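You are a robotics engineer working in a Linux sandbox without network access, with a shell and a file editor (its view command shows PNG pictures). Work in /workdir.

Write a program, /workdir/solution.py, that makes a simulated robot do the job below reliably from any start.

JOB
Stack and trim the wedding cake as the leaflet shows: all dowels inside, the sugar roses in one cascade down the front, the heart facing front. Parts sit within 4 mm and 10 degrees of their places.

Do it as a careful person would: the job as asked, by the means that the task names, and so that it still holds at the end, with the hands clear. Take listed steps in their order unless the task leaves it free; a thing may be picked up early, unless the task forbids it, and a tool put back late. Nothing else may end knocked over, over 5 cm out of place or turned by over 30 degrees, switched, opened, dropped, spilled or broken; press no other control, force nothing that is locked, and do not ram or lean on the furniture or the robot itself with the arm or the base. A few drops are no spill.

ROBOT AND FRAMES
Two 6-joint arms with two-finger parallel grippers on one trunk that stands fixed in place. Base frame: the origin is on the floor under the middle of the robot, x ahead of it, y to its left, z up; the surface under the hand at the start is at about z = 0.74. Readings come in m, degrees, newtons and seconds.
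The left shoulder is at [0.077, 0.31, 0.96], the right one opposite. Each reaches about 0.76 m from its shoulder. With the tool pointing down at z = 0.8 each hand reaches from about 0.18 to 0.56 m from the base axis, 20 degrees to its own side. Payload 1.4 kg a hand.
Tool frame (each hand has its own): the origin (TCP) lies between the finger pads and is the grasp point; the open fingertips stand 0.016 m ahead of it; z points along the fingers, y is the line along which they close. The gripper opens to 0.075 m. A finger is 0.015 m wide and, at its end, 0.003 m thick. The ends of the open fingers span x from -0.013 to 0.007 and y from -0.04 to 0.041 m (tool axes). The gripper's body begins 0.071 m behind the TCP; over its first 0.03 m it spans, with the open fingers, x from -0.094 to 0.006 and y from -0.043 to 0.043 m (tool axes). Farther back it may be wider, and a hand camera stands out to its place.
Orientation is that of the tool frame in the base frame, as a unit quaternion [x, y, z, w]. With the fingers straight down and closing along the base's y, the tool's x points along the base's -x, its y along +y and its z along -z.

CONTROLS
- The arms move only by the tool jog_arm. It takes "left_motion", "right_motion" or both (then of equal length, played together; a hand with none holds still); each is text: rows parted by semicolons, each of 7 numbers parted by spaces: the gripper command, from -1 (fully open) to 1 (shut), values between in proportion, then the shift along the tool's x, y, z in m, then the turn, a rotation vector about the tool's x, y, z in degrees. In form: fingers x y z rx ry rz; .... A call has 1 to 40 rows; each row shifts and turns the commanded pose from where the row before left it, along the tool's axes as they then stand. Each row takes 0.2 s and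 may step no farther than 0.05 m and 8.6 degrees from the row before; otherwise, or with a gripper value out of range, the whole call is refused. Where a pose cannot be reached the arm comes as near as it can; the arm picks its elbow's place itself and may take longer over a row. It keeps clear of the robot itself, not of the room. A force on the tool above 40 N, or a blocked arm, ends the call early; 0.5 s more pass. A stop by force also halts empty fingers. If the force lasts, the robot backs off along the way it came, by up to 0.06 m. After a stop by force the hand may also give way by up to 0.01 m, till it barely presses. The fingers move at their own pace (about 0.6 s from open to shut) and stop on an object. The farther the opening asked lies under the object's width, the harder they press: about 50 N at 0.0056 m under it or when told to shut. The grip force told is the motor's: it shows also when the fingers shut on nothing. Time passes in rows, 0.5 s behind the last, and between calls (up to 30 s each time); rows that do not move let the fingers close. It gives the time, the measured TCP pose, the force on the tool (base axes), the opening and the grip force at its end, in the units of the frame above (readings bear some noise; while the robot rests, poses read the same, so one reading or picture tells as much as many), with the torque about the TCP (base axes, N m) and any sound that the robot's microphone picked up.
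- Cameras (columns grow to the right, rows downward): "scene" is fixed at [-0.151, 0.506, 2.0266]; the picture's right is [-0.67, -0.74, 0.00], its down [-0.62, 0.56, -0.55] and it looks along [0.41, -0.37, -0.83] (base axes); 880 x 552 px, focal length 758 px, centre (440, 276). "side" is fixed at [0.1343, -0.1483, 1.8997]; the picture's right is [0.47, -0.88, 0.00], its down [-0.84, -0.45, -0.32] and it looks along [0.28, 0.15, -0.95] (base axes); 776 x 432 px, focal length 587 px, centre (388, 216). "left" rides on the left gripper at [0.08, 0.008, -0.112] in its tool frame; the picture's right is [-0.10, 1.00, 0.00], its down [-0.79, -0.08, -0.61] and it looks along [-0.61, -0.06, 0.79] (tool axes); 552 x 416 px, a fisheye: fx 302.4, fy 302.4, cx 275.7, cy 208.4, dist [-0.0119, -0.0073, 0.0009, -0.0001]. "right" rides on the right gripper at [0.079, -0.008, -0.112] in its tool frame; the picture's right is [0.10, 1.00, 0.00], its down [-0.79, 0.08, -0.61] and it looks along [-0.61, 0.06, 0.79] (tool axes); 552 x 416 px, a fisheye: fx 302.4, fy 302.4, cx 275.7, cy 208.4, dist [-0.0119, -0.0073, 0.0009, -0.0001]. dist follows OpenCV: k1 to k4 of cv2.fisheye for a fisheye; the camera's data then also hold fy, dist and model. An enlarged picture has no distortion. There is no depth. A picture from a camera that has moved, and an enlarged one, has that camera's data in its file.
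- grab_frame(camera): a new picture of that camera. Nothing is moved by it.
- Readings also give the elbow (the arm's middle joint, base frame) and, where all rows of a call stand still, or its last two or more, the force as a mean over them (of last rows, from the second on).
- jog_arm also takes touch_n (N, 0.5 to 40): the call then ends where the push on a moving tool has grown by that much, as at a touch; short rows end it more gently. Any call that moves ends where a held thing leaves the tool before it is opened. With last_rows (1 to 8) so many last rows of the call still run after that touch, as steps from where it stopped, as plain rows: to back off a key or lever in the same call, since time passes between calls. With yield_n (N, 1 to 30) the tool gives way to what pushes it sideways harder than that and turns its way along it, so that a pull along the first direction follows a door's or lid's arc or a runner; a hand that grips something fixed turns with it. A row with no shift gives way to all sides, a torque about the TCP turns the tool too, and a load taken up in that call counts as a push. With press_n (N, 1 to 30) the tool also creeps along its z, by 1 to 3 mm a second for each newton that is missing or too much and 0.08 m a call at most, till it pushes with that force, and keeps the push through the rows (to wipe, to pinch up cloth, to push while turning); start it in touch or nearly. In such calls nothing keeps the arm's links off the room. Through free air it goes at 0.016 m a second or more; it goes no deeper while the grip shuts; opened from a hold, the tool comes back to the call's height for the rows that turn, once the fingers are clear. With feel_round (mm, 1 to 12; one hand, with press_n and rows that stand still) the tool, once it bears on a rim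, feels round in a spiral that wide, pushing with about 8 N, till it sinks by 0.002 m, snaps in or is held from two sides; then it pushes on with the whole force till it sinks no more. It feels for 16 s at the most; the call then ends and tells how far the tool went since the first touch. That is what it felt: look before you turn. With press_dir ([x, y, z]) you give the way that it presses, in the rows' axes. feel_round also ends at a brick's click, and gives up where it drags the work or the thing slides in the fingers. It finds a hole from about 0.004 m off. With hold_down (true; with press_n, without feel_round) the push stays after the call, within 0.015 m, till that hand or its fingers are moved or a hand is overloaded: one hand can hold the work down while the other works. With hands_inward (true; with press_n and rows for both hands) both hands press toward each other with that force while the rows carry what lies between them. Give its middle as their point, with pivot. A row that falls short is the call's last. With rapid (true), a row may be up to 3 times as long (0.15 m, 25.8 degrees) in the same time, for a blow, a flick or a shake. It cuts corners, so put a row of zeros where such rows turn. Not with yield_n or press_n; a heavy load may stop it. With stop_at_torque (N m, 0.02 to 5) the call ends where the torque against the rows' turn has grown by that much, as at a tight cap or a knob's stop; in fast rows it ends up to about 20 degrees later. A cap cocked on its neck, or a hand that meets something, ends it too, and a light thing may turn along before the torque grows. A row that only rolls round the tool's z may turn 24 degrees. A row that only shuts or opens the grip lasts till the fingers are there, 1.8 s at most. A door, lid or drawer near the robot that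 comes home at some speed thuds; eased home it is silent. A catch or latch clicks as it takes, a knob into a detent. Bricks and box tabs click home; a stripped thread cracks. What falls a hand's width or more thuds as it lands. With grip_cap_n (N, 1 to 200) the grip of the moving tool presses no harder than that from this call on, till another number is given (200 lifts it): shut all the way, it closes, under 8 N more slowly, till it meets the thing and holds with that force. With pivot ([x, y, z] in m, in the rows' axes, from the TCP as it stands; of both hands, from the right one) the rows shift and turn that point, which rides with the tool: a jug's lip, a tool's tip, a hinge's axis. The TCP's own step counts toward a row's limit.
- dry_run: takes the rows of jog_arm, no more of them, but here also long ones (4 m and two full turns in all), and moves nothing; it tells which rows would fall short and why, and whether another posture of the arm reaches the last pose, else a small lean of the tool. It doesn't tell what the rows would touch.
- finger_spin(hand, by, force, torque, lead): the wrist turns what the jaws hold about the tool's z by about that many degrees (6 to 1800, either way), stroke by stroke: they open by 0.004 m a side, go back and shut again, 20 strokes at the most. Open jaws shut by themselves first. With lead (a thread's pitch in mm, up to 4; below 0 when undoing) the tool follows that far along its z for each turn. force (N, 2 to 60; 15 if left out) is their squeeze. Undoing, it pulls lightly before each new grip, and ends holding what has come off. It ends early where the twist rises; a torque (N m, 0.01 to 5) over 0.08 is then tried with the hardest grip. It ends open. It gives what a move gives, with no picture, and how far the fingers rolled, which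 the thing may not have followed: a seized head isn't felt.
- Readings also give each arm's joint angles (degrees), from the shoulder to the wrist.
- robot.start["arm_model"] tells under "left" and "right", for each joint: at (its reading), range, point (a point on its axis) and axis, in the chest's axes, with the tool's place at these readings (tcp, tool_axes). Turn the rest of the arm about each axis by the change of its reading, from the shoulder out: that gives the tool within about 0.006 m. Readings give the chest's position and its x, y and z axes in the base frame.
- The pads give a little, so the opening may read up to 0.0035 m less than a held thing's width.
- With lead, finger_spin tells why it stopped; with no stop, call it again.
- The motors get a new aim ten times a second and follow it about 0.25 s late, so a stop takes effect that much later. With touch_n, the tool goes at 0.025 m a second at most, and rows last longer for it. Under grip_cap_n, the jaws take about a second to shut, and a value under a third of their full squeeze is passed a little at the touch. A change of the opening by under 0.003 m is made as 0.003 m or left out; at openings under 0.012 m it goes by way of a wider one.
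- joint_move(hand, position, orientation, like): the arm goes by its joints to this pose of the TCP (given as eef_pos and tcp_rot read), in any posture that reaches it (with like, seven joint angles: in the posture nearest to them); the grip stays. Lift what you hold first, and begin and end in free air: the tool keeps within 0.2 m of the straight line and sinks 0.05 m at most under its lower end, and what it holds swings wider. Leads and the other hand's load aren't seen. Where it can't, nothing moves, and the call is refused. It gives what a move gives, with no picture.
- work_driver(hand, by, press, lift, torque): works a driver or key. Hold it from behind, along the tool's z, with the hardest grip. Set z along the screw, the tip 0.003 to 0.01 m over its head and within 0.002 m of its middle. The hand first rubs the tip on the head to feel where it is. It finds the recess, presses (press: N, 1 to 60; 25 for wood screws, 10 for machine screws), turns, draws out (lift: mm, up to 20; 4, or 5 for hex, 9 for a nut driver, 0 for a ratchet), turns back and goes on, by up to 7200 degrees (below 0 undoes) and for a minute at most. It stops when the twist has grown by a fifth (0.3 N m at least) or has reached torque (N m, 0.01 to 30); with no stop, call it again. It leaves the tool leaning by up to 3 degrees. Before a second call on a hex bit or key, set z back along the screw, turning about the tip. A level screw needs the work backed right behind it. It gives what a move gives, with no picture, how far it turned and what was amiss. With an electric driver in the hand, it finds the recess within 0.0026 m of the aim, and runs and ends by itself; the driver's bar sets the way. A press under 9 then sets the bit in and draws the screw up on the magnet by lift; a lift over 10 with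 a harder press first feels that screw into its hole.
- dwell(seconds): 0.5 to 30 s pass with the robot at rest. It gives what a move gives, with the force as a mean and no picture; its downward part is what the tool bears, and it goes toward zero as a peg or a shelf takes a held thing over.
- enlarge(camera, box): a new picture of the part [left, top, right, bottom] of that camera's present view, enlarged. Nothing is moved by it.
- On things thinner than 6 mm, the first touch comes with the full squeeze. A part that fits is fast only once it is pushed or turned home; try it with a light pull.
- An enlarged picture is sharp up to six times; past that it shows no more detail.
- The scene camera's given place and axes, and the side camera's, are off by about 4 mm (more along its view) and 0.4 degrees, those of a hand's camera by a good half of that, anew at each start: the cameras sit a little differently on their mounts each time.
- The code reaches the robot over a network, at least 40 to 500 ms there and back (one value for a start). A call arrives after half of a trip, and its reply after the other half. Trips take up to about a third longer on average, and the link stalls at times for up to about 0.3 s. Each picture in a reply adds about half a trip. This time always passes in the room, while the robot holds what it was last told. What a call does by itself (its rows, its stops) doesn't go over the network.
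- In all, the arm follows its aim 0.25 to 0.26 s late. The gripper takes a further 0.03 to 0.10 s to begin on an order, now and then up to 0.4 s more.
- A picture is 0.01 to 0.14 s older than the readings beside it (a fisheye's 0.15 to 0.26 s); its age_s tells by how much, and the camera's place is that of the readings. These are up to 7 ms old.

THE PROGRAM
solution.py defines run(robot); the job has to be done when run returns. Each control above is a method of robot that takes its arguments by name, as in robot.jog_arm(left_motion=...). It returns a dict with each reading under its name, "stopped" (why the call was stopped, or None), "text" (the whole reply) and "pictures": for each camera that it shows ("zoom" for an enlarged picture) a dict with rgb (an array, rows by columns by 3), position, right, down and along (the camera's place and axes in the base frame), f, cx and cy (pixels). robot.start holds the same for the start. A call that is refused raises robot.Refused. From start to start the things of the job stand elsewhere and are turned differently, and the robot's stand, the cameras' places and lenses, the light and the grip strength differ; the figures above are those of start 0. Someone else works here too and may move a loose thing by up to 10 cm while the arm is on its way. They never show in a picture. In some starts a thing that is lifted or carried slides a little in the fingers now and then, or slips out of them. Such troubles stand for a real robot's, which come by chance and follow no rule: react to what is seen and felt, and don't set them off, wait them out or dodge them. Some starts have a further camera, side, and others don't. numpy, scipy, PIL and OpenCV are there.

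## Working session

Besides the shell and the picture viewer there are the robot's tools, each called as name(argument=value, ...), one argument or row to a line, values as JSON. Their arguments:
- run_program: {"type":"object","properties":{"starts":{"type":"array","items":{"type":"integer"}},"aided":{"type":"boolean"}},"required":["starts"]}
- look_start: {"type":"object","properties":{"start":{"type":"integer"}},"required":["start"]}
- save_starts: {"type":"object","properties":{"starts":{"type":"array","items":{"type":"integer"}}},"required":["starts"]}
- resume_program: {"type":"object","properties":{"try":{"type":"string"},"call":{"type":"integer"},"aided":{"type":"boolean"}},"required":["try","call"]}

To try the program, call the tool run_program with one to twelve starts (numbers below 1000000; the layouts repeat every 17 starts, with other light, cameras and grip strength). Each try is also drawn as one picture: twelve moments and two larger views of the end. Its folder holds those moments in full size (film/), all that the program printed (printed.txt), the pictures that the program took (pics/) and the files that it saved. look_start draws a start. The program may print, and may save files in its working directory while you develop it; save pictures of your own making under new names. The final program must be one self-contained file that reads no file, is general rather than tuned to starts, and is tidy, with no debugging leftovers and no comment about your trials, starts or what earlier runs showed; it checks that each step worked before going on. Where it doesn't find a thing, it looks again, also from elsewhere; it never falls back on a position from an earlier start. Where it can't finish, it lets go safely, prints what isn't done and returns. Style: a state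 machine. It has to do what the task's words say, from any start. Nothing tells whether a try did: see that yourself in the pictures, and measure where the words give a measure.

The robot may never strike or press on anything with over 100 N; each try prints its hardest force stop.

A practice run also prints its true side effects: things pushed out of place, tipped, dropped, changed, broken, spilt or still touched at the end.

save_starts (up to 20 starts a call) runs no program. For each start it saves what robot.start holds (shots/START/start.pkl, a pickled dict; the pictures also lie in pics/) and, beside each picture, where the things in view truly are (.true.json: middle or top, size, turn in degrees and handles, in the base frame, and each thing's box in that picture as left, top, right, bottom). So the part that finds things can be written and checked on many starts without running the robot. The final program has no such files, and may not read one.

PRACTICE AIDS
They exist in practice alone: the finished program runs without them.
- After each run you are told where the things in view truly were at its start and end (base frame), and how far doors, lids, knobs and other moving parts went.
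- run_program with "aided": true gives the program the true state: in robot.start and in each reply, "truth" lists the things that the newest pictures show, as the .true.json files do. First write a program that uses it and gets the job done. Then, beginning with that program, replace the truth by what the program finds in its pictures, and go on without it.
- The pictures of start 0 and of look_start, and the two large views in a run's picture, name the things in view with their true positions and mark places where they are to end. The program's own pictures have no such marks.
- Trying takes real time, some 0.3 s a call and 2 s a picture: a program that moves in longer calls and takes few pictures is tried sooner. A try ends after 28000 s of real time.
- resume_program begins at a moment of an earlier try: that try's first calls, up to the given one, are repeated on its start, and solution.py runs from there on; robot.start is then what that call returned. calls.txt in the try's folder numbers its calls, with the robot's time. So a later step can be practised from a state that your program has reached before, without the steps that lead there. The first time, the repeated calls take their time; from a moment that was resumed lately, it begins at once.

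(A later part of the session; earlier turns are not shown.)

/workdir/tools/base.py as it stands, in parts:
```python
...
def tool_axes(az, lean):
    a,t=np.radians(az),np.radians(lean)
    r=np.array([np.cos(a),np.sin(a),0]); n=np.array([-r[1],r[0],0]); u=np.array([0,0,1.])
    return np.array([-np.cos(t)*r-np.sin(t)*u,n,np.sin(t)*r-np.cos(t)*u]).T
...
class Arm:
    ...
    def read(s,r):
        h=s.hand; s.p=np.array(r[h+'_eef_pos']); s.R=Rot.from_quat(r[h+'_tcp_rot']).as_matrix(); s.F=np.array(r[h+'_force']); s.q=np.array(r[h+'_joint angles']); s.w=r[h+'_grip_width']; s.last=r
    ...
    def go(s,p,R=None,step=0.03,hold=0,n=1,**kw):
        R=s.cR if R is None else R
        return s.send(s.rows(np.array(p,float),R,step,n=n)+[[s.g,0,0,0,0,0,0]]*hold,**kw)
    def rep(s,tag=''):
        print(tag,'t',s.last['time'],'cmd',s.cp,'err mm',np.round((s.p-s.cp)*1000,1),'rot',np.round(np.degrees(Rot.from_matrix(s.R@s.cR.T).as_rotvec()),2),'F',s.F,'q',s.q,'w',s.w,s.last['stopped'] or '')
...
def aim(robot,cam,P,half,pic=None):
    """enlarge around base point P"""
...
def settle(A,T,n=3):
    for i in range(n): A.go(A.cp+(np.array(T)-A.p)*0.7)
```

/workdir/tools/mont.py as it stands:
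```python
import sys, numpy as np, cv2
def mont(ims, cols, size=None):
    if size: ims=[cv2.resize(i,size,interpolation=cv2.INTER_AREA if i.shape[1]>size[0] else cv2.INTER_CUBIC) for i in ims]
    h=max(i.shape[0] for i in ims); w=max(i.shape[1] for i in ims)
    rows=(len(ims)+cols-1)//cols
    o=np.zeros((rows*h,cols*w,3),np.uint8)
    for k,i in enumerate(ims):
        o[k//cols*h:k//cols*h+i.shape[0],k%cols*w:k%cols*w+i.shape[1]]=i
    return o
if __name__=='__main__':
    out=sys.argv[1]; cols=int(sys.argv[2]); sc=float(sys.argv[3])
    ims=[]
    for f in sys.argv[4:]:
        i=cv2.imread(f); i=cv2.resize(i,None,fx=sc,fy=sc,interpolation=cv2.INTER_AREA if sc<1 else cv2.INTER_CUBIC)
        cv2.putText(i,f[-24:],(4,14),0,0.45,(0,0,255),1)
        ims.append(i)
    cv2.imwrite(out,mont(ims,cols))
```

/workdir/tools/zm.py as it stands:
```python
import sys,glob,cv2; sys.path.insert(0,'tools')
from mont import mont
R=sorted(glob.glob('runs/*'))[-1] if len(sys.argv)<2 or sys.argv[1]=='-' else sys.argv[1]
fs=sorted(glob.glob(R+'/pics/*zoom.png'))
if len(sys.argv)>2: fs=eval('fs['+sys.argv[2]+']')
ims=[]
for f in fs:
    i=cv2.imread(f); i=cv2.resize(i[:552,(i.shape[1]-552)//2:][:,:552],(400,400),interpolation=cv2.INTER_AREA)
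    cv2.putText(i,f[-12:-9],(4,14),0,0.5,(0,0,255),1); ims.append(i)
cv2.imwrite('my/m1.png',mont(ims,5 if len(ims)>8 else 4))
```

run_program(
  starts=[0],
)

```text
start 0: the program ran to its end; ended at 128 s after 82 calls; force stops 1, the hardest at 40 N; side effects: tier middle broken; tier top broken; picture: runs/008_start0/film.png
truly, at the start (base frame, m): long dowel middle [0.578, 0.251, 0.786], turned -82.0 degrees; long dowel middle [0.585, 0.202, 0.786], turned -82.0 degrees; long dowel middle [0.592, 0.152, 0.786], turned -82.0 degrees; long dowel middle [0.599, 0.103, 0.786], turned -82.0 degrees; medium cake tier middle [0.388, 0.21, 0.786], turned 90.0 degrees; short dowel middle [0.532, 0.219, 0.777], turned -82.0 degrees; short dowel middle [0.539, 0.17, 0.777], turned -82.0 degrees; short dowel middle [0.546, 0.12, 0.777], turned -82.0 degrees; small cake tier middle [0.375, -0.352, 0.78], turned -147.0 degrees; blue sugar rose middle [0.599, -0.29, 0.775], turned -96.0 degrees; pink sugar rose middle [0.592, -0.349, 0.775], turned -96.0 degrees; blue sugar rose middle [0.586, -0.409, 0.775], turned -96.0 degrees; pink sugar rose middle [0.542, -0.314, 0.775], turned -96.0 degrees; blue sugar rose middle [0.535, -0.373, 0.775], turned -96.0 degrees; heart topper middle [0.457, -0.537, 0.78], turned 138.0 degrees; sugar flower block middle [0.565, -0.346, 0.754], turned -96.0 degrees
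truly, at the end (base frame, m): long dowel middle [0.578, 0.251, 0.786], turned -82.0 degrees; long dowel middle [0.585, 0.202, 0.786], turned -82.0 degrees; long dowel middle [0.592, 0.152, 0.786], turned -82.0 degrees; long dowel middle [0.599, 0.103, 0.786], turned -82.0 degrees; medium cake tier middle [0.297, 0.273, 0.786], turned 108.0 degrees; short dowel middle [0.532, 0.219, 0.777], turned -82.0 degrees; short dowel middle [0.539, 0.17, 0.777], turned -82.0 degrees; short dowel middle [0.546, 0.12, 0.777], turned -82.0 degrees; small cake tier middle [0.369, -0.417, 0.78], turned -145.0 degrees; blue sugar rose middle [0.599, -0.29, 0.775], turned -96.0 degrees; pink sugar rose middle [0.592, -0.349, 0.775], turned -96.0 degrees; blue sugar rose middle [0.586, -0.409, 0.775], turned -96.0 degrees; pink sugar rose middle [0.542, -0.314, 0.775], turned -96.0 degrees; blue sugar rose middle [0.535, -0.373, 0.775], turned -96.0 degrees; heart topper middle [0.474, -0.508, 0.78], turned 131.0 degrees; sugar flower block middle [0.565, -0.346, 0.754], turned -96.0 degrees
7  13.6   0.  128.8  13.2  96.7  15.1] w 0.045 
grip t 11.9 cmd [0.3867 0.2122 0.8174] err mm [2.  0.  5.3] rot [ 0.41 -0.54 -0.26] F [-0.6 -0.3  0.9] q [ 16.6  13.6   0.  128.9  13.   97.3  14.7] w 0.0048 
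up t 15.0 cmd [0.3867 0.2122 0.9374] err mm [-13.7   4.9 -20.2] rot [ 1.58  4.27 -0.24] F [ 0.7 -0.9 -7. ] q [ 16.5   4.3   0.  114.4  41.8  97.1  14.7] w 0.0042 
[0.1, -0.04, -7.97]
 t 19.8 cmd [ 0.45 -0.    1.16] err mm [-32.5  92.3 -36.4] rot [ 3.31  6.14 17.15] F [-2.3  3.  -6.3] q [30.8 29.8  0.  32.3 90.1 93.4  7.3] w 0.0042 
 t 24.7 cmd [ 0.42 -0.13  0.99] err mm [ 2.  -1.6  4.5] rot [-0.03 -0.6  -0.83] F [ 0.2 -0.3  2.8] q [ 11.4  -8.9   0.  143.9 -30.4  53.2  -9.4] w 0.075 
put t 38.1 cmd [0.388 0.21  0.817] err mm [-94.5  64.9   3.3] rot [ 1.33  1.08 16.32] F [-5.7 -2.4 23.4] q [ 10.   -6.    0.  150.2  14.5 101.6  23.8] w 0.0042 
at t 49.5 cmd [ 0.3723 -0.3554  0.8076] err mm [3.  3.8 3.2] rot [ 0.24 -0.48 -0.12] F [0.9 0.7 1.4] q [-13.4  13.9   0.  131.   16.8  72.  -43.3] w 0.045 
grip t 52.9 cmd [ 0.3723 -0.3554  0.8076] err mm [2.2 6.8 3.1] rot [ 1.31 -0.39 -0.14] F [0.  0.2 0.6] q [-13.5  13.9   0.  131.2  16.8  70.8 -43.1] w 0.0038 
up t 56.0 cmd [ 0.3723 -0.3554  0.9276] err mm [ -5.3   7.  -11.6] rot [ 1.6   1.87 -0.02] F [ 1.1  0.4 -3.9] q [-13.7   2.6   0.  116.6  45.1  71.  -43.4] w 0.0038 
[0.05, 0.95, -4.61]
 t 65.1 cmd [0.42 0.06 1.  ] err mm [-50.8  76.   -2. ] rot [ 0.34  0.72 16.43] F [-2.5  1.4  1.9] q [ 16.4 -25.8   0.  153.4 -23.4  63.5  -6.1] w 0.0492 
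put t 79.0 cmd [ 0.375 -0.352  0.805] err mm [-10.5 -57.    5.8] rot [ 0.2  -0.89  0.56] F [-2.7 -0.1  9.6] q [-24.5  15.9   0.  128.   21.4  68.6 -55.3] w 0.0038 
at t 92.2 cmd [ 0.474  -0.4827  0.7791] err mm [-18.6 -55.3 -17.5] rot [0.06 1.36 1.28] F [ 1.4 -1.9 -2. ] q [-30.1  44.    0.   96.4  16.2  95.    9.5] w 0.0448 
grip t 95.6 cmd [ 0.474  -0.4827  0.7791] err mm [-18.8 -53.9 -17.5] rot [0.31 1.48 0.93] F [ 1.4 -0.7 -2.8] q [-30.   44.    0.   96.4  16.5  95.1   9.8] w 0.0 
up t 98.7 cmd [ 0.474  -0.4827  0.8991] err mm [-17.7 -53.2 -19.6] rot [0.64 1.97 0.84] F [-0.3  0.2 -2.9] q [-29.8  33.2   0.   85.1  39.1  95.1  10.1] w 0.0 
[-0.2, -0.18, -2.83]
 t 108.2 cmd [0.42 0.06 1.  ] err mm [-49.6  77.7  -2.1] rot [ 0.67  0.62 16.59] F [-1.2  0.7  2.8] q [ 16.2 -25.8   0.  153.2 -23.   63.6  -6.5] w 0.0492 
put t 123.7 cmd [ 0.457 -0.537  0.76 ] err mm [-12.5 -54.1   0. ] rot [-0.74  0.27  1.29] F [-1.1  1.   2.6] q [-36.6  46.9   0.   91.8  16.1  92.3   3.4] w 0.0
```

```bash
cd /workdir; R=$(ls -d runs/* | tail -1); cat $R/printed.txt | cut -c1-300; python3 tools/zm.py
```

```text
at t 8.6 cmd [0.3867 0.2122 0.8174] err mm [ 1.3 -2.   5.4] rot [-0.31 -0.29 -0.19] F [ 0.3 -0.4  1.7] q [ 16.7  13.6   0.  128.8  13.2  96.7  15.1] w 0.045 
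grip t 11.9 cmd [0.3867 0.2122 0.8174] err mm [2.  0.  5.3] rot [ 0.41 -0.54 -0.26] F [-0.6 -0.3  0.9] q [ 16.6  13.6   0.  128.9  13.   97.3  14.7] w 0.0048 
up t 15.0 cmd [0.3867 0.2122 0.9374] err mm [-13.7   4.9 -20.2] rot [ 1.58  4.27 -0.24] F [ 0.7 -0.9 -7. ] q [ 16.5   4.3   0.  114.4  41.8  97.1  14.7] w 0.0042 
[0.1, -0.04, -7.97]
 t 19.8 cmd [ 0.45 -0.    1.16] err mm [-32.5  92.3 -36.4] rot [ 3.31  6.14 17.15] F [-2.3  3.  -6.3] q [30.8 29.8  0.  32.3 90.1 93.4  7.3] w 0.0042 
 t 24.7 cmd [ 0.42 -0.13  0.99] err mm [ 2.  -1.6  4.5] rot [-0.03 -0.6  -0.83] F [ 0.2 -0.3  2.8] q [ 11.4  -8.9   0.  143.9 -30.4  53.2  -9.4] w 0.075 
put t 38.1 cmd [0.388 0.21  0.817] err mm [-94.5  64.9   3.3] rot [ 1.33  1.08 16.32] F [-5.7 -2.4 23.4] q [ 10.   -6.    0.  150.2  14.5 101.6  23.8] w 0.0042 
at t 49.5 cmd [ 0.3723 -0.3554  0.8076] err mm [3.  3.8 3.2] rot [ 0.24 -0.48 -0.12] F [0.9 0.7 1.4] q [-13.4  13.9   0.  131.   16.8  72.  -43.3] w 0.045 
grip t 52.9 cmd [ 0.3723 -0.3554  0.8076] err mm [2.2 6.8 3.1] rot [ 1.31 -0.39 -0.14] F [0.  0.2 0.6] q [-13.5  13.9   0.  131.2  16.8  70.8 -43.1] w 0.0038 
up t 56.0 cmd [ 0.3723 -0.3554  0.9276] err mm [ -5.3   7.  -11.6] rot [ 1.6   1.87 -0.02] F [ 1.1  0.4 -3.9] q [-13.7   2.6   0.  116.6  45.1  71.  -43.4] w 0.0038 
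[0.05, 0.95, -4.61]
 t 65.1 cmd [0.42 0.06 1.  ] err mm [-50.8  76.   -2. ] rot [ 0.34  0.72 16.43] F [-2.5  1.4  1.9] q [ 16.4 -25.8   0.  153.4 -23.4  63.5  -6.1] w 0.0492 
put t 79.0 cmd [ 0.375 -0.352  0.805] err mm [-10.5 -57.    5.8] rot [ 0.2  -0.89  0.56] F [-2.7 -0.1  9.6] q [-24.5  15.9   0.  128.   21.4  68.6 -55.3] w 0.0038 
at t 92.2 cmd [ 0.474  -0.4827  0.7791] err mm [-18.6 -55.3 -17.5] rot [0.06 1.36 1.28] F [ 1.4 -1.9 -2. ] q [-30.1  44.    0.   96.4  16.2  95.    9.5] w 0.0448 
grip t 95.6 cmd [ 0.474  -0.4827  0.7791] err mm [-18.8 -53.9 -17.5] rot [0.31 1.48 0.93] F [ 1.4 -0.7 -2.8] q [-30.   44.    0.   96.4  16.5  95.1   9.8] w 0.0 
up t 98.7 cmd [ 0.474  -0.4827  0.8991] err mm [-17.7 -53.2 -19.6] rot [0.64 1.97 0.84] F [-0.3  0.2 -2.9] q [-29.8  33.2   0.   85.1  39.1  95.1  10.1] w 0.0 
[-0.2, -0.18, -2.83]
 t 108.2 cmd [0.42 0.06 1.  ] err mm [-49.6  77.7  -2.1] rot [ 0.67  0.62 16.59] F [-1.2  0.7  2.8] q [ 16.2 -25.8   0.  153.2 -23.   63.6  -6.5] w 0.0492 
put t 123.7 cmd [ 0.457 -0.537  0.76 ] err mm [-12.5 -54.1   0. ] rot [-0.74  0.27  1.29] F [-1.1  1.   2.6] q [-36.6  46.9   0.   91.8  16.1  92.3   3.4] w 0.0 
```

View /workdir/my/m1.png

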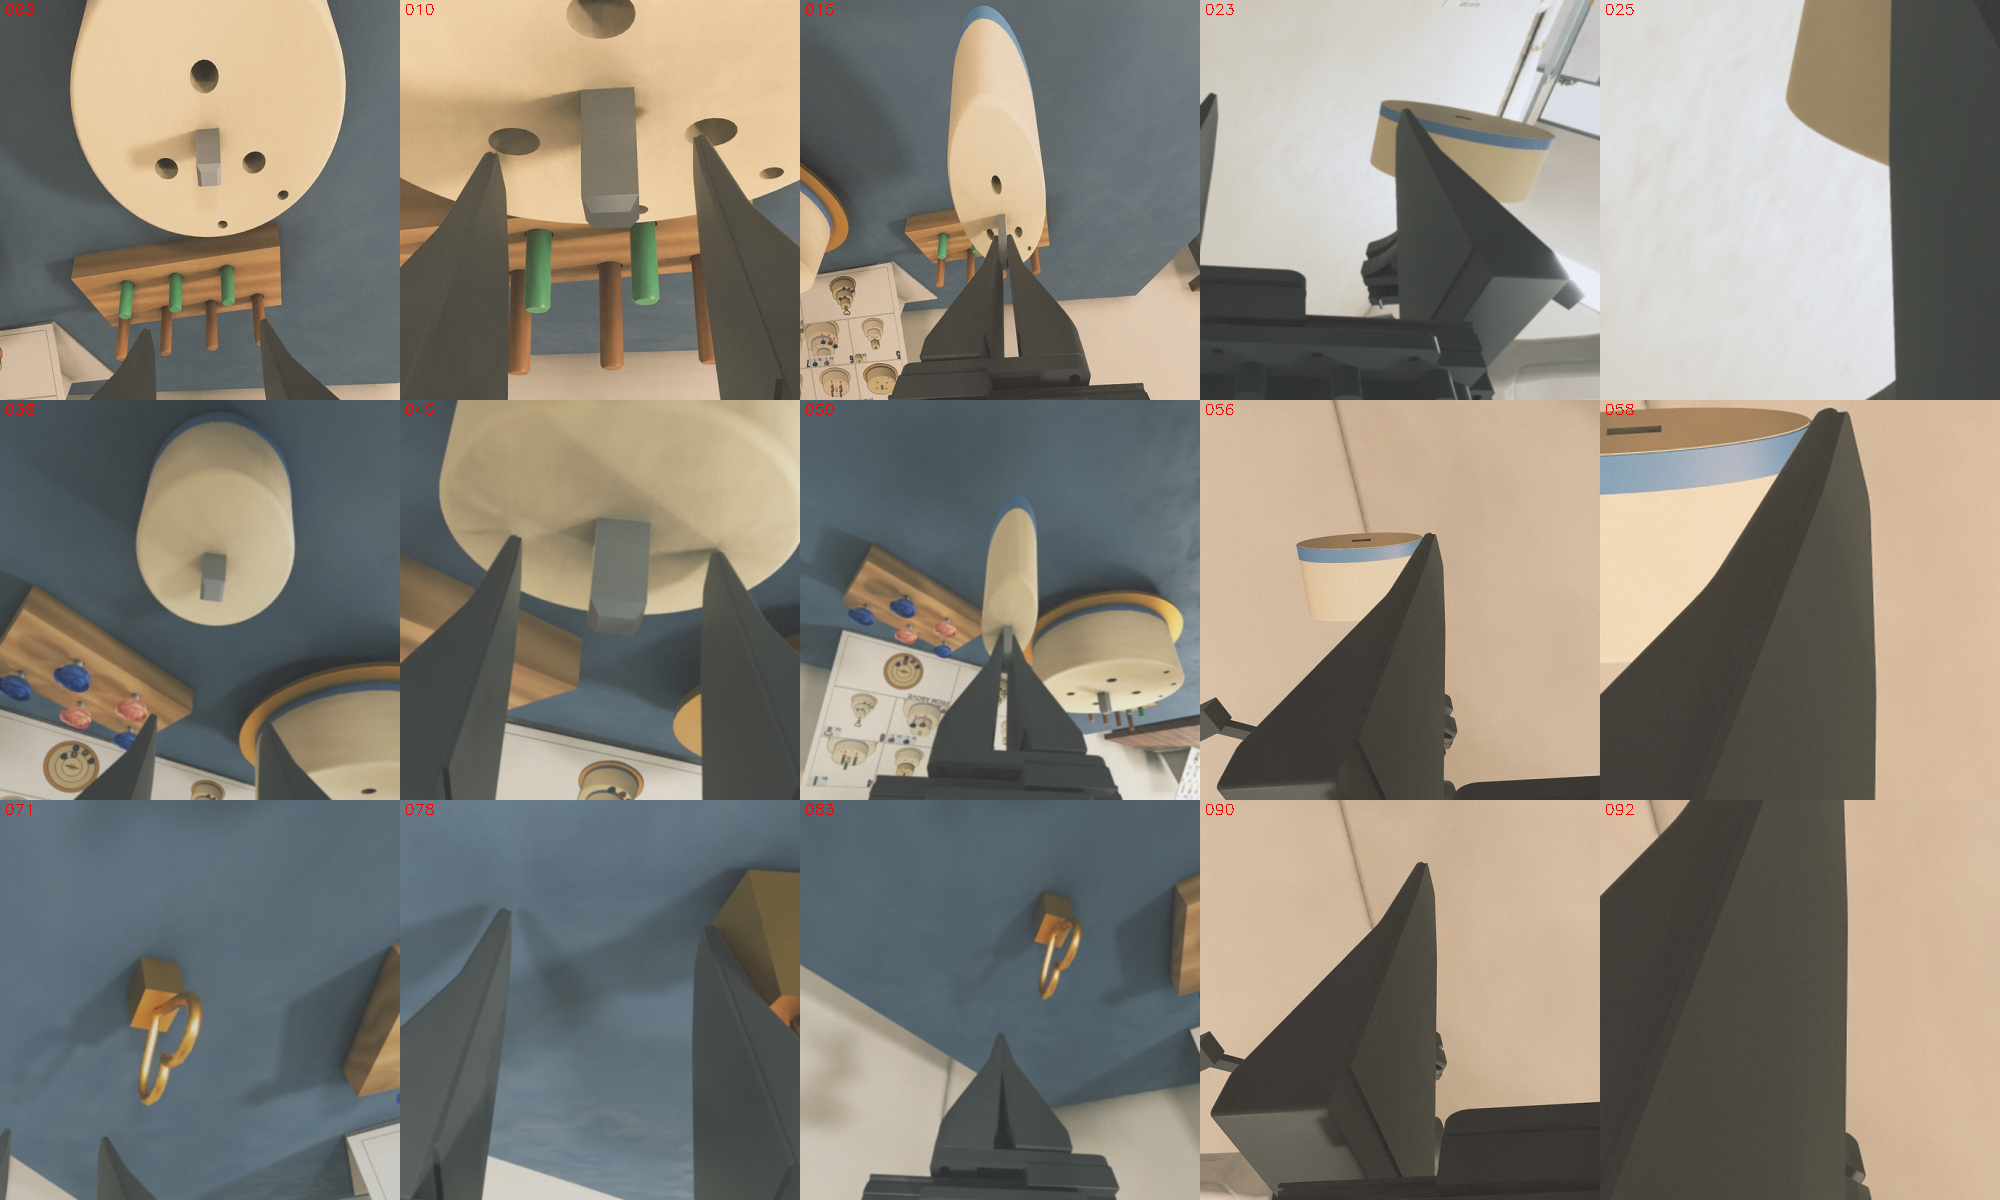

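```bash
cd /workdir; cat > tools/e1.py <<'E'
def run(robot):
    L=Arm(robot,'left'); Q=Arm(robot,'right')
    def pick(A,G,az,lean,cap,g=-0.2,up=0.06):
        G=np.array(G); A.g=g
        A.go(G+[0,0,0.1],tool_axes(az,lean))
        A.go(G+[0,0,0.01],step=0.02); settle(A,G); A.rep('at'); aim(robot,A.hand,G-[0,0,0.02],150)
        A.g=1; A.go(A.cp,n=1,grip_cap_n=cap); A.rep('grip'); print(A.last[A.hand+'_finger_force'])
        A.go(A.cp,n=5); A.rep('grip'); print(A.last[A.hand+'_finger_force']); aim(robot,A.hand,G-[0,0,0.02],150)
        A.go(A.cp+[0,0,up],step=0.008,hold=3); A.rep('up'); print(A.last[A.hand+'_mean force'],A.last[A.hand+'_finger_force']); aim(robot,A.hand,A.p-[0,0,0.02],150)
    def put(A,G,az,lean):
        G=np.array(G); A.go(G+[0,0,0.15],tool_axes(az,lean),step=0.015); A.rep('over'); A.go(G+[0,0,0.02],step=0.015); A.go(G-[0,0,0.003],step=0.004); A.rep('put'); A.g=-0.3; A.go(A.cp,n=3); aim(robot,A.hand,G-[0,0,0.02],150); A.go(G+[0,0,0.15])
    G=[0.388,0.21,0.82]
    pick(L,G,0,25,5)
    L.go([0.388,0.21,1.0],step=0.015); S=np.array([0.42,0.03,1.06]); L.go(S,tool_axes(-40,35),step=0.015); L.rep()
    aim(robot,'left',L.p-[0,0,0.02],150)
    Q.go([0.3,-0.3,1.05],tool_axes(20,30))
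    Q.go([0.42,-0.2,1.0],tool_axes(60,70)); Q.rep()
    aim(robot,'right',S-[0,0,0.09],100)
    Q.go([0.3,-0.3,1.05],tool_axes(20,30))
    L.go([0.388,0.21,1.0],step=0.015); put(L,G,0,25)
    G=[0.375,-0.352,0.808]
    pick(Q,G,33,25,7); put(Q,G,33,25)
    # press with a dowel
    pick(L,[0.578,0.251,0.812],-8,35,200,g=0,up=0.16)
    T=np.array([0.44,-0.03,0.93]); L.go(T+[0,0,0.04],tool_axes(-42,35)); L.go(T); 
    for k in range(16):
        L.go(L.cp-[0,0,0.003],hold=2); L.rep('press'); print('     ',L.p,L.last['left_mean force'],L.last['left_torque'])
        if k%5==0: aim(robot,'left',L.p-[0,0,0.05],100)
    L.go(L.cp+[0,0,0.06]); aim(robot,'left',L.p-[0,0,0.05],100)
E
cat tools/base.py tools/e1.py > solution.py
```

```text
(no output)
```

run_program(
  starts=[0],
)

```text
start 0: the program ran to its end; ended at 134 s after 95 calls; force stops 0; side effects: tier middle broken; dowel bottom is still touched; picture: runs/009_start0/film.png
truly, at the start (base frame, m): long dowel middle [0.578, 0.251, 0.786], turned -82.0 degrees; long dowel middle [0.585, 0.202, 0.786], turned -82.0 degrees; long dowel middle [0.592, 0.152, 0.786], turned -82.0 degrees; long dowel middle [0.599, 0.103, 0.786], turned -82.0 degrees; medium cake tier middle [0.388, 0.21, 0.786], turned 90.0 degrees; short dowel middle [0.532, 0.219, 0.777], turned -82.0 degrees; short dowel middle [0.539, 0.17, 0.777], turned -82.0 degrees; short dowel middle [0.546, 0.12, 0.777], turned -82.0 degrees; small cake tier middle [0.375, -0.352, 0.78], turned -147.0 degrees; blue sugar rose middle [0.599, -0.29, 0.775], turned -96.0 degrees; pink sugar rose middle [0.592, -0.349, 0.775], turned -96.0 degrees; blue sugar rose middle [0.586, -0.409, 0.775], turned -96.0 degrees; pink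 sugar rose middle [0.542, -0.314, 0.775], turned -96.0 degrees; blue sugar rose middle [0.535, -0.373, 0.775], turned -96.0 degrees; heart topper middle [0.457, -0.537, 0.78], turned 138.0 degrees; sugar flower block middle [0.565, -0.346, 0.754], turned -96.0 degrees
truly, at the end (base frame, m): long dowel middle [0.435, -0.034, 0.899], turned -116.0 degrees; long dowel middle [0.581, 0.202, 0.786], turned -80.0 degrees; long dowel middle [0.59, 0.153, 0.786], turned -80.0 degrees; long dowel middle [0.599, 0.104, 0.786], turned -80.0 degrees; medium cake tier middle [0.38, 0.209, 0.786], turned 92.0 degrees; short dowel middle [0.527, 0.218, 0.777], turned -80.0 degrees; short dowel middle [0.537, 0.169, 0.777], turned -80.0 degrees; short dowel middle [0.545, 0.12, 0.777], turned -80.0 degrees; small cake tier middle [0.376, -0.352, 0.78], turned -146.0 degrees; blue sugar rose middle [0.599, -0.29, 0.775], turned -96.0 degrees; pink sugar rose middle [0.592, -0.349, 0.775], turned -96.0 degrees; blue sugar rose middle [0.586, -0.409, 0.775], turned -96.0 degrees; pink sugar rose middle [0.542, -0.314, 0.775], turned -96.0 degrees; blue sugar rose middle [0.535, -0.373, 0.775], turned -96.0 degrees; heart topper middle [0.457, -0.537, 0.78], turned 138.0 degrees; large cake tier middle [0.45, -0.1, 0.81], turned -90.0 degrees
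1]
press t 114.1 cmd [ 0.44  -0.03   0.912] err mm [ 0.6 -0.9  8.5] rot [-0.53 -0.5  -0.26] F [-0.3 -0.3  1.6] q [40.8 30.   0.  84.5 29.8 89.1 -1.2] w 0.0104 
      [ 0.4406 -0.0309  0.9205] [0.42, -0.17, 2.36] [0.0, 0.06, -0.02]
press t 116.7 cmd [ 0.44  -0.03   0.909] err mm [ 0.7 -0.8  7.2] rot [-0.35 -0.45 -0.34] F [ 0.9 -0.1  1.8] q [40.8 30.3  0.  85.  29.1 89.1 -1.2] w 0.0104 
      [ 0.4407 -0.0308  0.9162] [1.1, -0.69, 1.73] [0.03, 0.06, -0.05]
press t 118.1 cmd [ 0.44  -0.03   0.906] err mm [ 2.2 -2.2  9.2] rot [-0.76 -0.8  -0.29] F [0.9 0.6 4.4] q [40.8 30.4  0.  85.3 28.3 89.1 -1.2] w 0.0104 
      [ 0.4422 -0.0322  0.9152] [1.8, -0.83, 2.75] [0.07, 0.09, -0.05]
press t 119.6 cmd [ 0.44  -0.03   0.903] err mm [ 3.3 -3.5 12.3] rot [-0.99 -1.1  -0.32] F [ 0.2 -0.8  1.2] q [40.8 30.4  0.  85.5 27.6 89.1 -1.2] w 0.0104 
      [ 0.4433 -0.0335  0.9153] [0.53, 0.44, 3.42] [-0.01, 0.04, -0.04]
press t 121.1 cmd [ 0.44 -0.03  0.9 ] err mm [ 4.4 -4.3 14.3] rot [-1.41 -1.48 -0.32] F [ 0.3 -0.7  4.4] q [40.8 30.5  0.  85.9 26.7 89.1 -1.2] w 0.0104 
      [ 0.4444 -0.0343  0.9143] [0.46, 0.25, 3.54] [0.03, 0.07, -0.04]
press t 122.5 cmd [ 0.44  -0.03   0.897] err mm [ 4.6 -4.6 15.1] rot [-1.41 -1.6  -0.41] F [0.4 1.4 4.8] q [40.9 30.5  0.  86.5 25.9 89.1 -1.2] w 0.0104 
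      [ 0.4446 -0.0346  0.9121] [0.36, 0.37, 4.33] [0.02, 0.12, -0.06]
press t 125.0 cmd [ 0.44  -0.03   0.894] err mm [ 4.9 -5.1 16.4] rot [-1.68 -1.88 -0.34] F [-1.7  1.1  6.1] q [40.9 30.4  0.  87.  25.1 89.1 -1.2] w 0.0104 
      [ 0.4449 -0.0351  0.9104] [0.36, -0.22, 4.29] [0.06, 0.13, -0.08]
press t 126.5 cmd [ 0.44  -0.03   0.891] err mm [ 5.9 -5.7 18.8] rot [-1.77 -2.12 -0.35] F [-0.2  1.8  5.8] q [40.9 30.6  0.  87.1 24.6 89.2 -1.2] w 0.0104 
      [ 0.4459 -0.0357  0.9098] [-0.52, 1.07, 4.51] [0.08, 0.11, -0.03]
press t 127.9 cmd [ 0.44  -0.03   0.888] err mm [ 7.4 -7.1 21. ] rot [-2.21 -2.57 -0.29] F [0.4 0.5 3.8] q [40.9 30.6  0.  87.5 23.5 89.2 -1.2] w 0.0104 
      [ 0.4474 -0.0371  0.909 ] [-0.1, 0.27, 5.3] [0.0, 0.06, -0.05]
press t 129.4 cmd [ 0.44  -0.03   0.885] err mm [ 8.  -8.  21.7] rot [-2.37 -2.67 -0.35] F [-0.8  1.6  1.5] q [40.9 30.8  0.  87.9 22.8 89.2 -1.2] w 0.0104 
      [ 0.448  -0.038   0.9067] [-0.62, 0.8, 5.11] [0.02, 0.03, -0.07]
press t 130.8 cmd [ 0.44  -0.03   0.882] err mm [ 9.  -7.9 23.3] rot [-2.48 -2.86 -0.22] F [-0.5  0.9  5.6] q [40.8 31.   0.  88.  22.3 89.2 -1.2] w 0.0104 
      [ 0.449  -0.0379  0.9053] [0.14, 0.78, 5.26] [0.08, 0.09, -0.03]
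```

```bash
cd /workdir; R=$(ls -d runs/* | tail -1); cat $R/printed.txt | cut -c1-300 | head -24; python3 tools/zm.py
```

```text
at t 7.7 cmd [0.386  0.211  0.8154] err mm [ 2.4 -1.5  5.4] rot [-0.42 -0.54 -0.21] F [0.5 0.  1.7] q [ 16.8  13.8   0.  129.1  12.4  96.7  15.2] w 0.045 
grip t 11.9 cmd [0.386  0.211  0.8154] err mm [ 1.8 -0.2  3.7] rot [ 0.02 -0.54 -0.11] F [-2.5  0.6  1.4] q [ 16.7  14.    0.  129.3  12.1  97.1  15.1] w 0.012 
4.4
grip t 14.3 cmd [0.386  0.211  0.8154] err mm [2.3 0.7 3.7] rot [ 0.41 -0.77 -0.26] F [-0.5 -0.5  3.5] q [ 16.8  14.    0.  129.3  12.   97.5  14.8] w 0.008 
25.0
up t 18.4 cmd [0.386  0.211  0.8754] err mm [-17.2   6.  -19.4] rot [ 1.6   4.02 -0.35] F [ 0.4  0.5 -7.6] q [ 16.8   8.6   0.  124.7  27.   97.2  14.9] w 0.0068 
[0.17, 0.33, -7.69] 8.7
 t 25.5 cmd [0.42 0.03 1.06] err mm [ -9.8  10.3 -21.3] rot [3.3  4.02 0.57] F [ -6.    5.8 -11.1] q [36.3 20.   0.  69.8 60.5 88.5 -2.7] w 0.0068 
 t 31.1 cmd [ 0.42 -0.2   1.  ] err mm [ 0.3 -2.1  2.3] rot [-0.18 -0.01 -0.37] F [-4.1  2.  -1. ] q [ -4.7  -6.1   0.  126.8   9.4  32.3 -35.6] w 0.075 
over t 40.0 cmd [0.388 0.21  0.97 ] err mm [-14.2   4.2 -13.6] rot [ 0.71  3.57 -0.55] F [-2.9  2.  -6.6] q [ 16.6   2.3   0.  107.7  49.6  96.5  14.7] w 0.0068 
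put t 45.2 cmd [0.388 0.21  0.817] err mm [-7.5  1.6  2.5] rot [ 0.19  1.46 -0.31] F [-1.5  0.2  3.9] q [ 16.8  13.7   0.  129.   14.6  96.7  15.1] w 0.007 
at t 57.6 cmd [ 0.3745 -0.3508  0.8037] err mm [ 1.  -1.8  6.5] rot [-0.52 -0.45 -0.07] F [-0.4 -0.5  2.4] q [-13.2  13.9   0.  131.2  16.5  72.6 -43.4] w 0.045 
grip t 61.9 cmd [ 0.3745 -0.3508  0.8037] err mm [1.9 1.3 5.8] rot [ 0.57 -0.73 -0.2 ] F [-3.   0.7  7.8] q [-13.2  14.1   0.  131.3  16.   71.6 -42.9] w 0.0104 
6.8
grip t 63.7 cmd [ 0.3745 -0.3508  0.8037] err mm [2.3 1.7 6.2] rot [ 0.71 -0.81 -0.19] F [-0.5 -0.8  5.6] q [-13.2  14.1   0.  131.3  16.   71.5 -42.9] w 0.0104 
5.9
up t 67.7 cmd [ 0.3745 -0.3508  0.8637] err mm [ -7.9   2.7 -10.2] rot [ 0.96  2.06 -0.15] F [ 0.1 -0.3 -3.8] q [-13.2   8.1   0.  125.9  30.3  71.9 -43.1] w 0.01 
[0.42, 0.44, -4.77] 4.7
over t 70.8 cmd [ 0.375 -0.352  0.958] err mm [ -4.4   2.4 -10.9] rot [ 0.92  2.19 -0.18] F [-0.6  0.9 -4.4] q [-13.2   2.1   0.  109.8  52.4  71.9 -43.2] w 0.01 
put t 75.5 cmd [ 0.375 -0.352  0.805] err mm [-0.7  1.1  5.3] rot [ 0.45  0.45 -0.15] F [-0.4  0.7  4.5] q [-13.4  14.4   0.  130.3  17.9  71.9 -43.3] w 0.0102 
at t 88.6 cmd [0.5753 0.2523 0.8029] err mm [ 2.5 -0.8  9.6] rot [ 0.18 -0.87  0.38] F [0.3 0.7 2.9] q [ 5.1 41.7  0.  91.5 11.  88.8 -2.1] w 0.0372 
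grip t 90.8 cmd [0.5753 0.2523 0.8029] err mm [ 2.1 -0.6  8.4] rot [ 0.23 -0.61  0.27] F [-0.4 -0.7  1.5] q [ 5.1 41.8  0.  91.5 11.  88.8 -2.3] w 0.0106 
50.2
grip t 92.6 cmd [0.5753 0.2523 0.8029] err mm [ 2.1 -0.5  8.3] rot [ 0.23 -0.61  0.27] F [-1.2  0.   0.8] q [ 5.1 41.8  0.  91.5 11.  88.8 -2.3] w 0.0106 
```

View /workdir/my/m1.png

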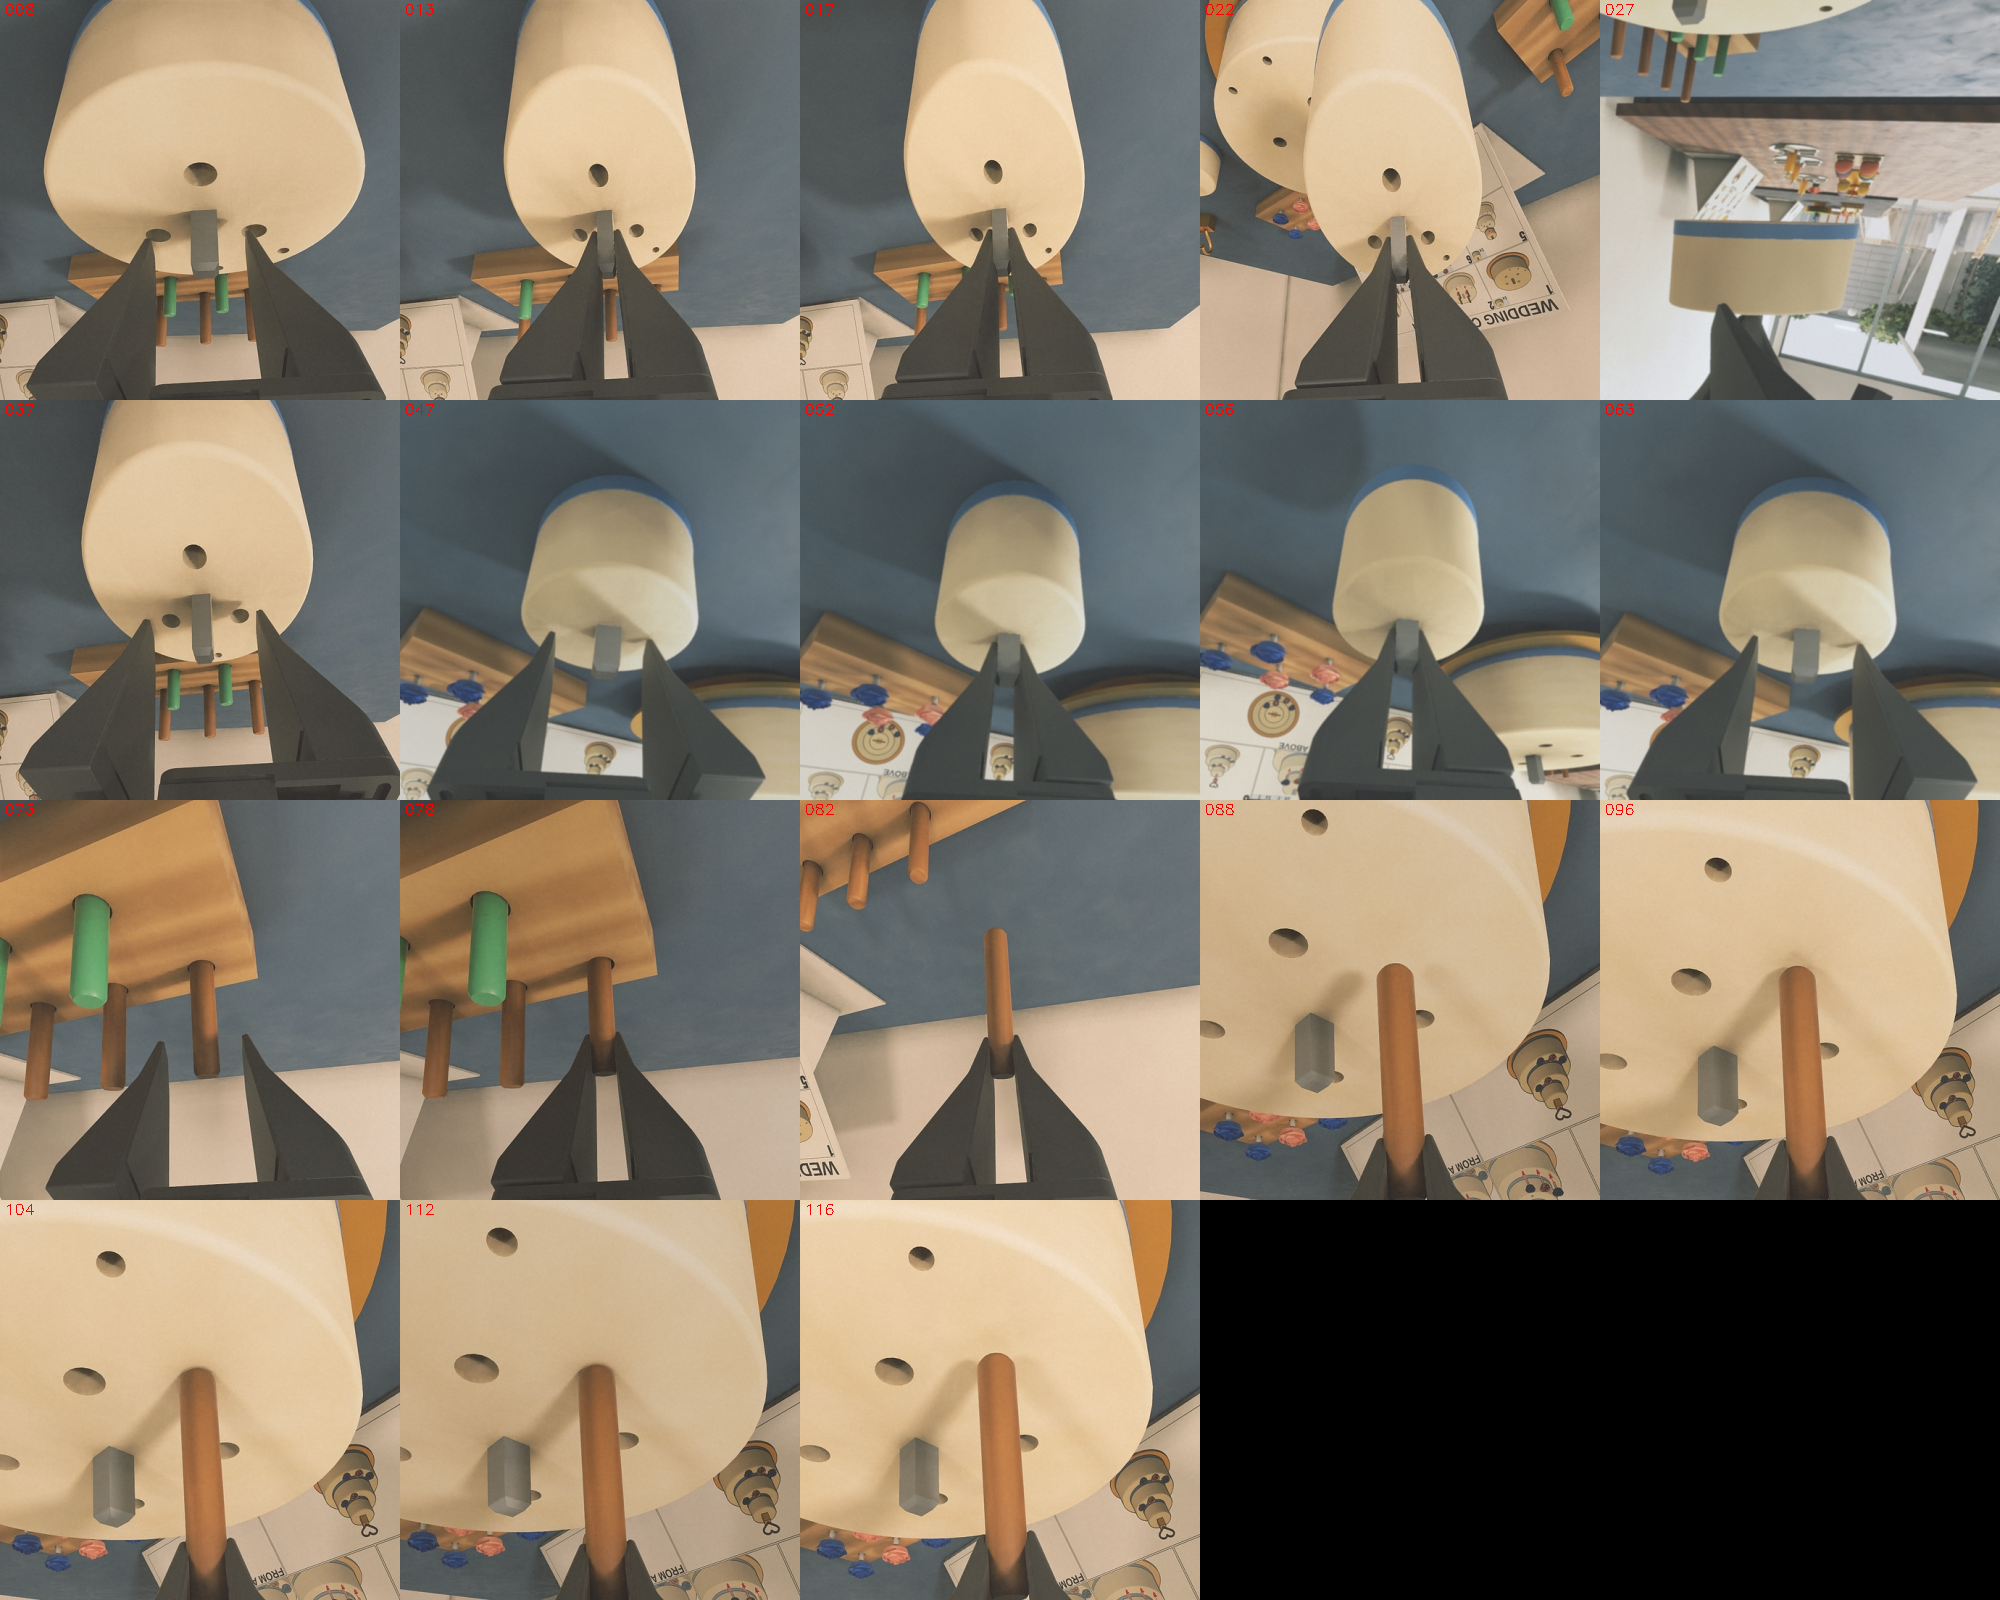

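```bash
cd /workdir; cat > tools/e1.py <<'E'
def run(robot):
    L=Arm(robot,'left'); Q=Arm(robot,'right')
    def st(A,name):
        t=[x for x in A.last['truth'] if name in x['name']]
        return '| w %.1f f %.1f z %.0f %s'%(A.w*1000,A.last[A.hand+'_finger_force'],A.p[2]*1000,(t[0]['centre'][2],t[0]['tilt'],t[0]['size'][:2]) if t else '')
    def G(w): return 1-2*w/0.075
    for A,name,az,z in ((Q,'small',33,0.808),(L,'medium',0,0.82)):
        t=[x for x in robot.start['truth'] if name in x['name']][0]
        P=np.array(t['centre'][:2]+[z]); az=(t['yaw']+45)%90-45
        A.g=G(0.03); A.go(P+[0,0,0.1],tool_axes(az,25)); 
        for mode,v in (('pos',0.0115),('pos',0.011),('pos',0.0105),('pos',0.010),('cap',3),('cap',4),('cap',5),('cap',5),('cap',6),('both',6)):
            A.g=G(0.024); A.go(A.cp,n=2,grip_cap_n=200)
            robot.grab_frame(camera=A.hand); A.go(A.cp)
            t=[x for x in A.last['truth'] if name in x['name']][0]; P=np.array(t['centre'][:2]+[z])
            A.go(P,step=0.02); settle(A,P,2)
            s='%s %s %s'%(name,mode,v)
            if mode=='pos': A.g=G(v); A.go(A.cp,n=8)
            elif mode=='cap': A.g=1; A.go(A.cp,n=12,grip_cap_n=v)
            else: A.g=G(0.01); A.go(A.cp,n=12,grip_cap_n=v)
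            s+=st(A,'zz')+' t%.1f'%A.last['time']
            A.read(robot.dwell(seconds=1)); s+=st(A,'zz')
            A.go(A.cp,n=2); s+=st(A,'zz')
            A.go(A.cp+[0,0,0.05],step=0.008,hold=5); s+=st(A,name)
            A.go(A.cp-[0,0,0.05],step=0.008); s+=st(A,'zz')
            print(s)
        A.g=G(0.04); A.go(A.cp,n=2); A.go(A.cp+[0,0,0.1]); robot.grab_frame(camera=A.hand)
E
cat tools/base.py tools/e1.py > solution.py
```

```text
(no output)
```

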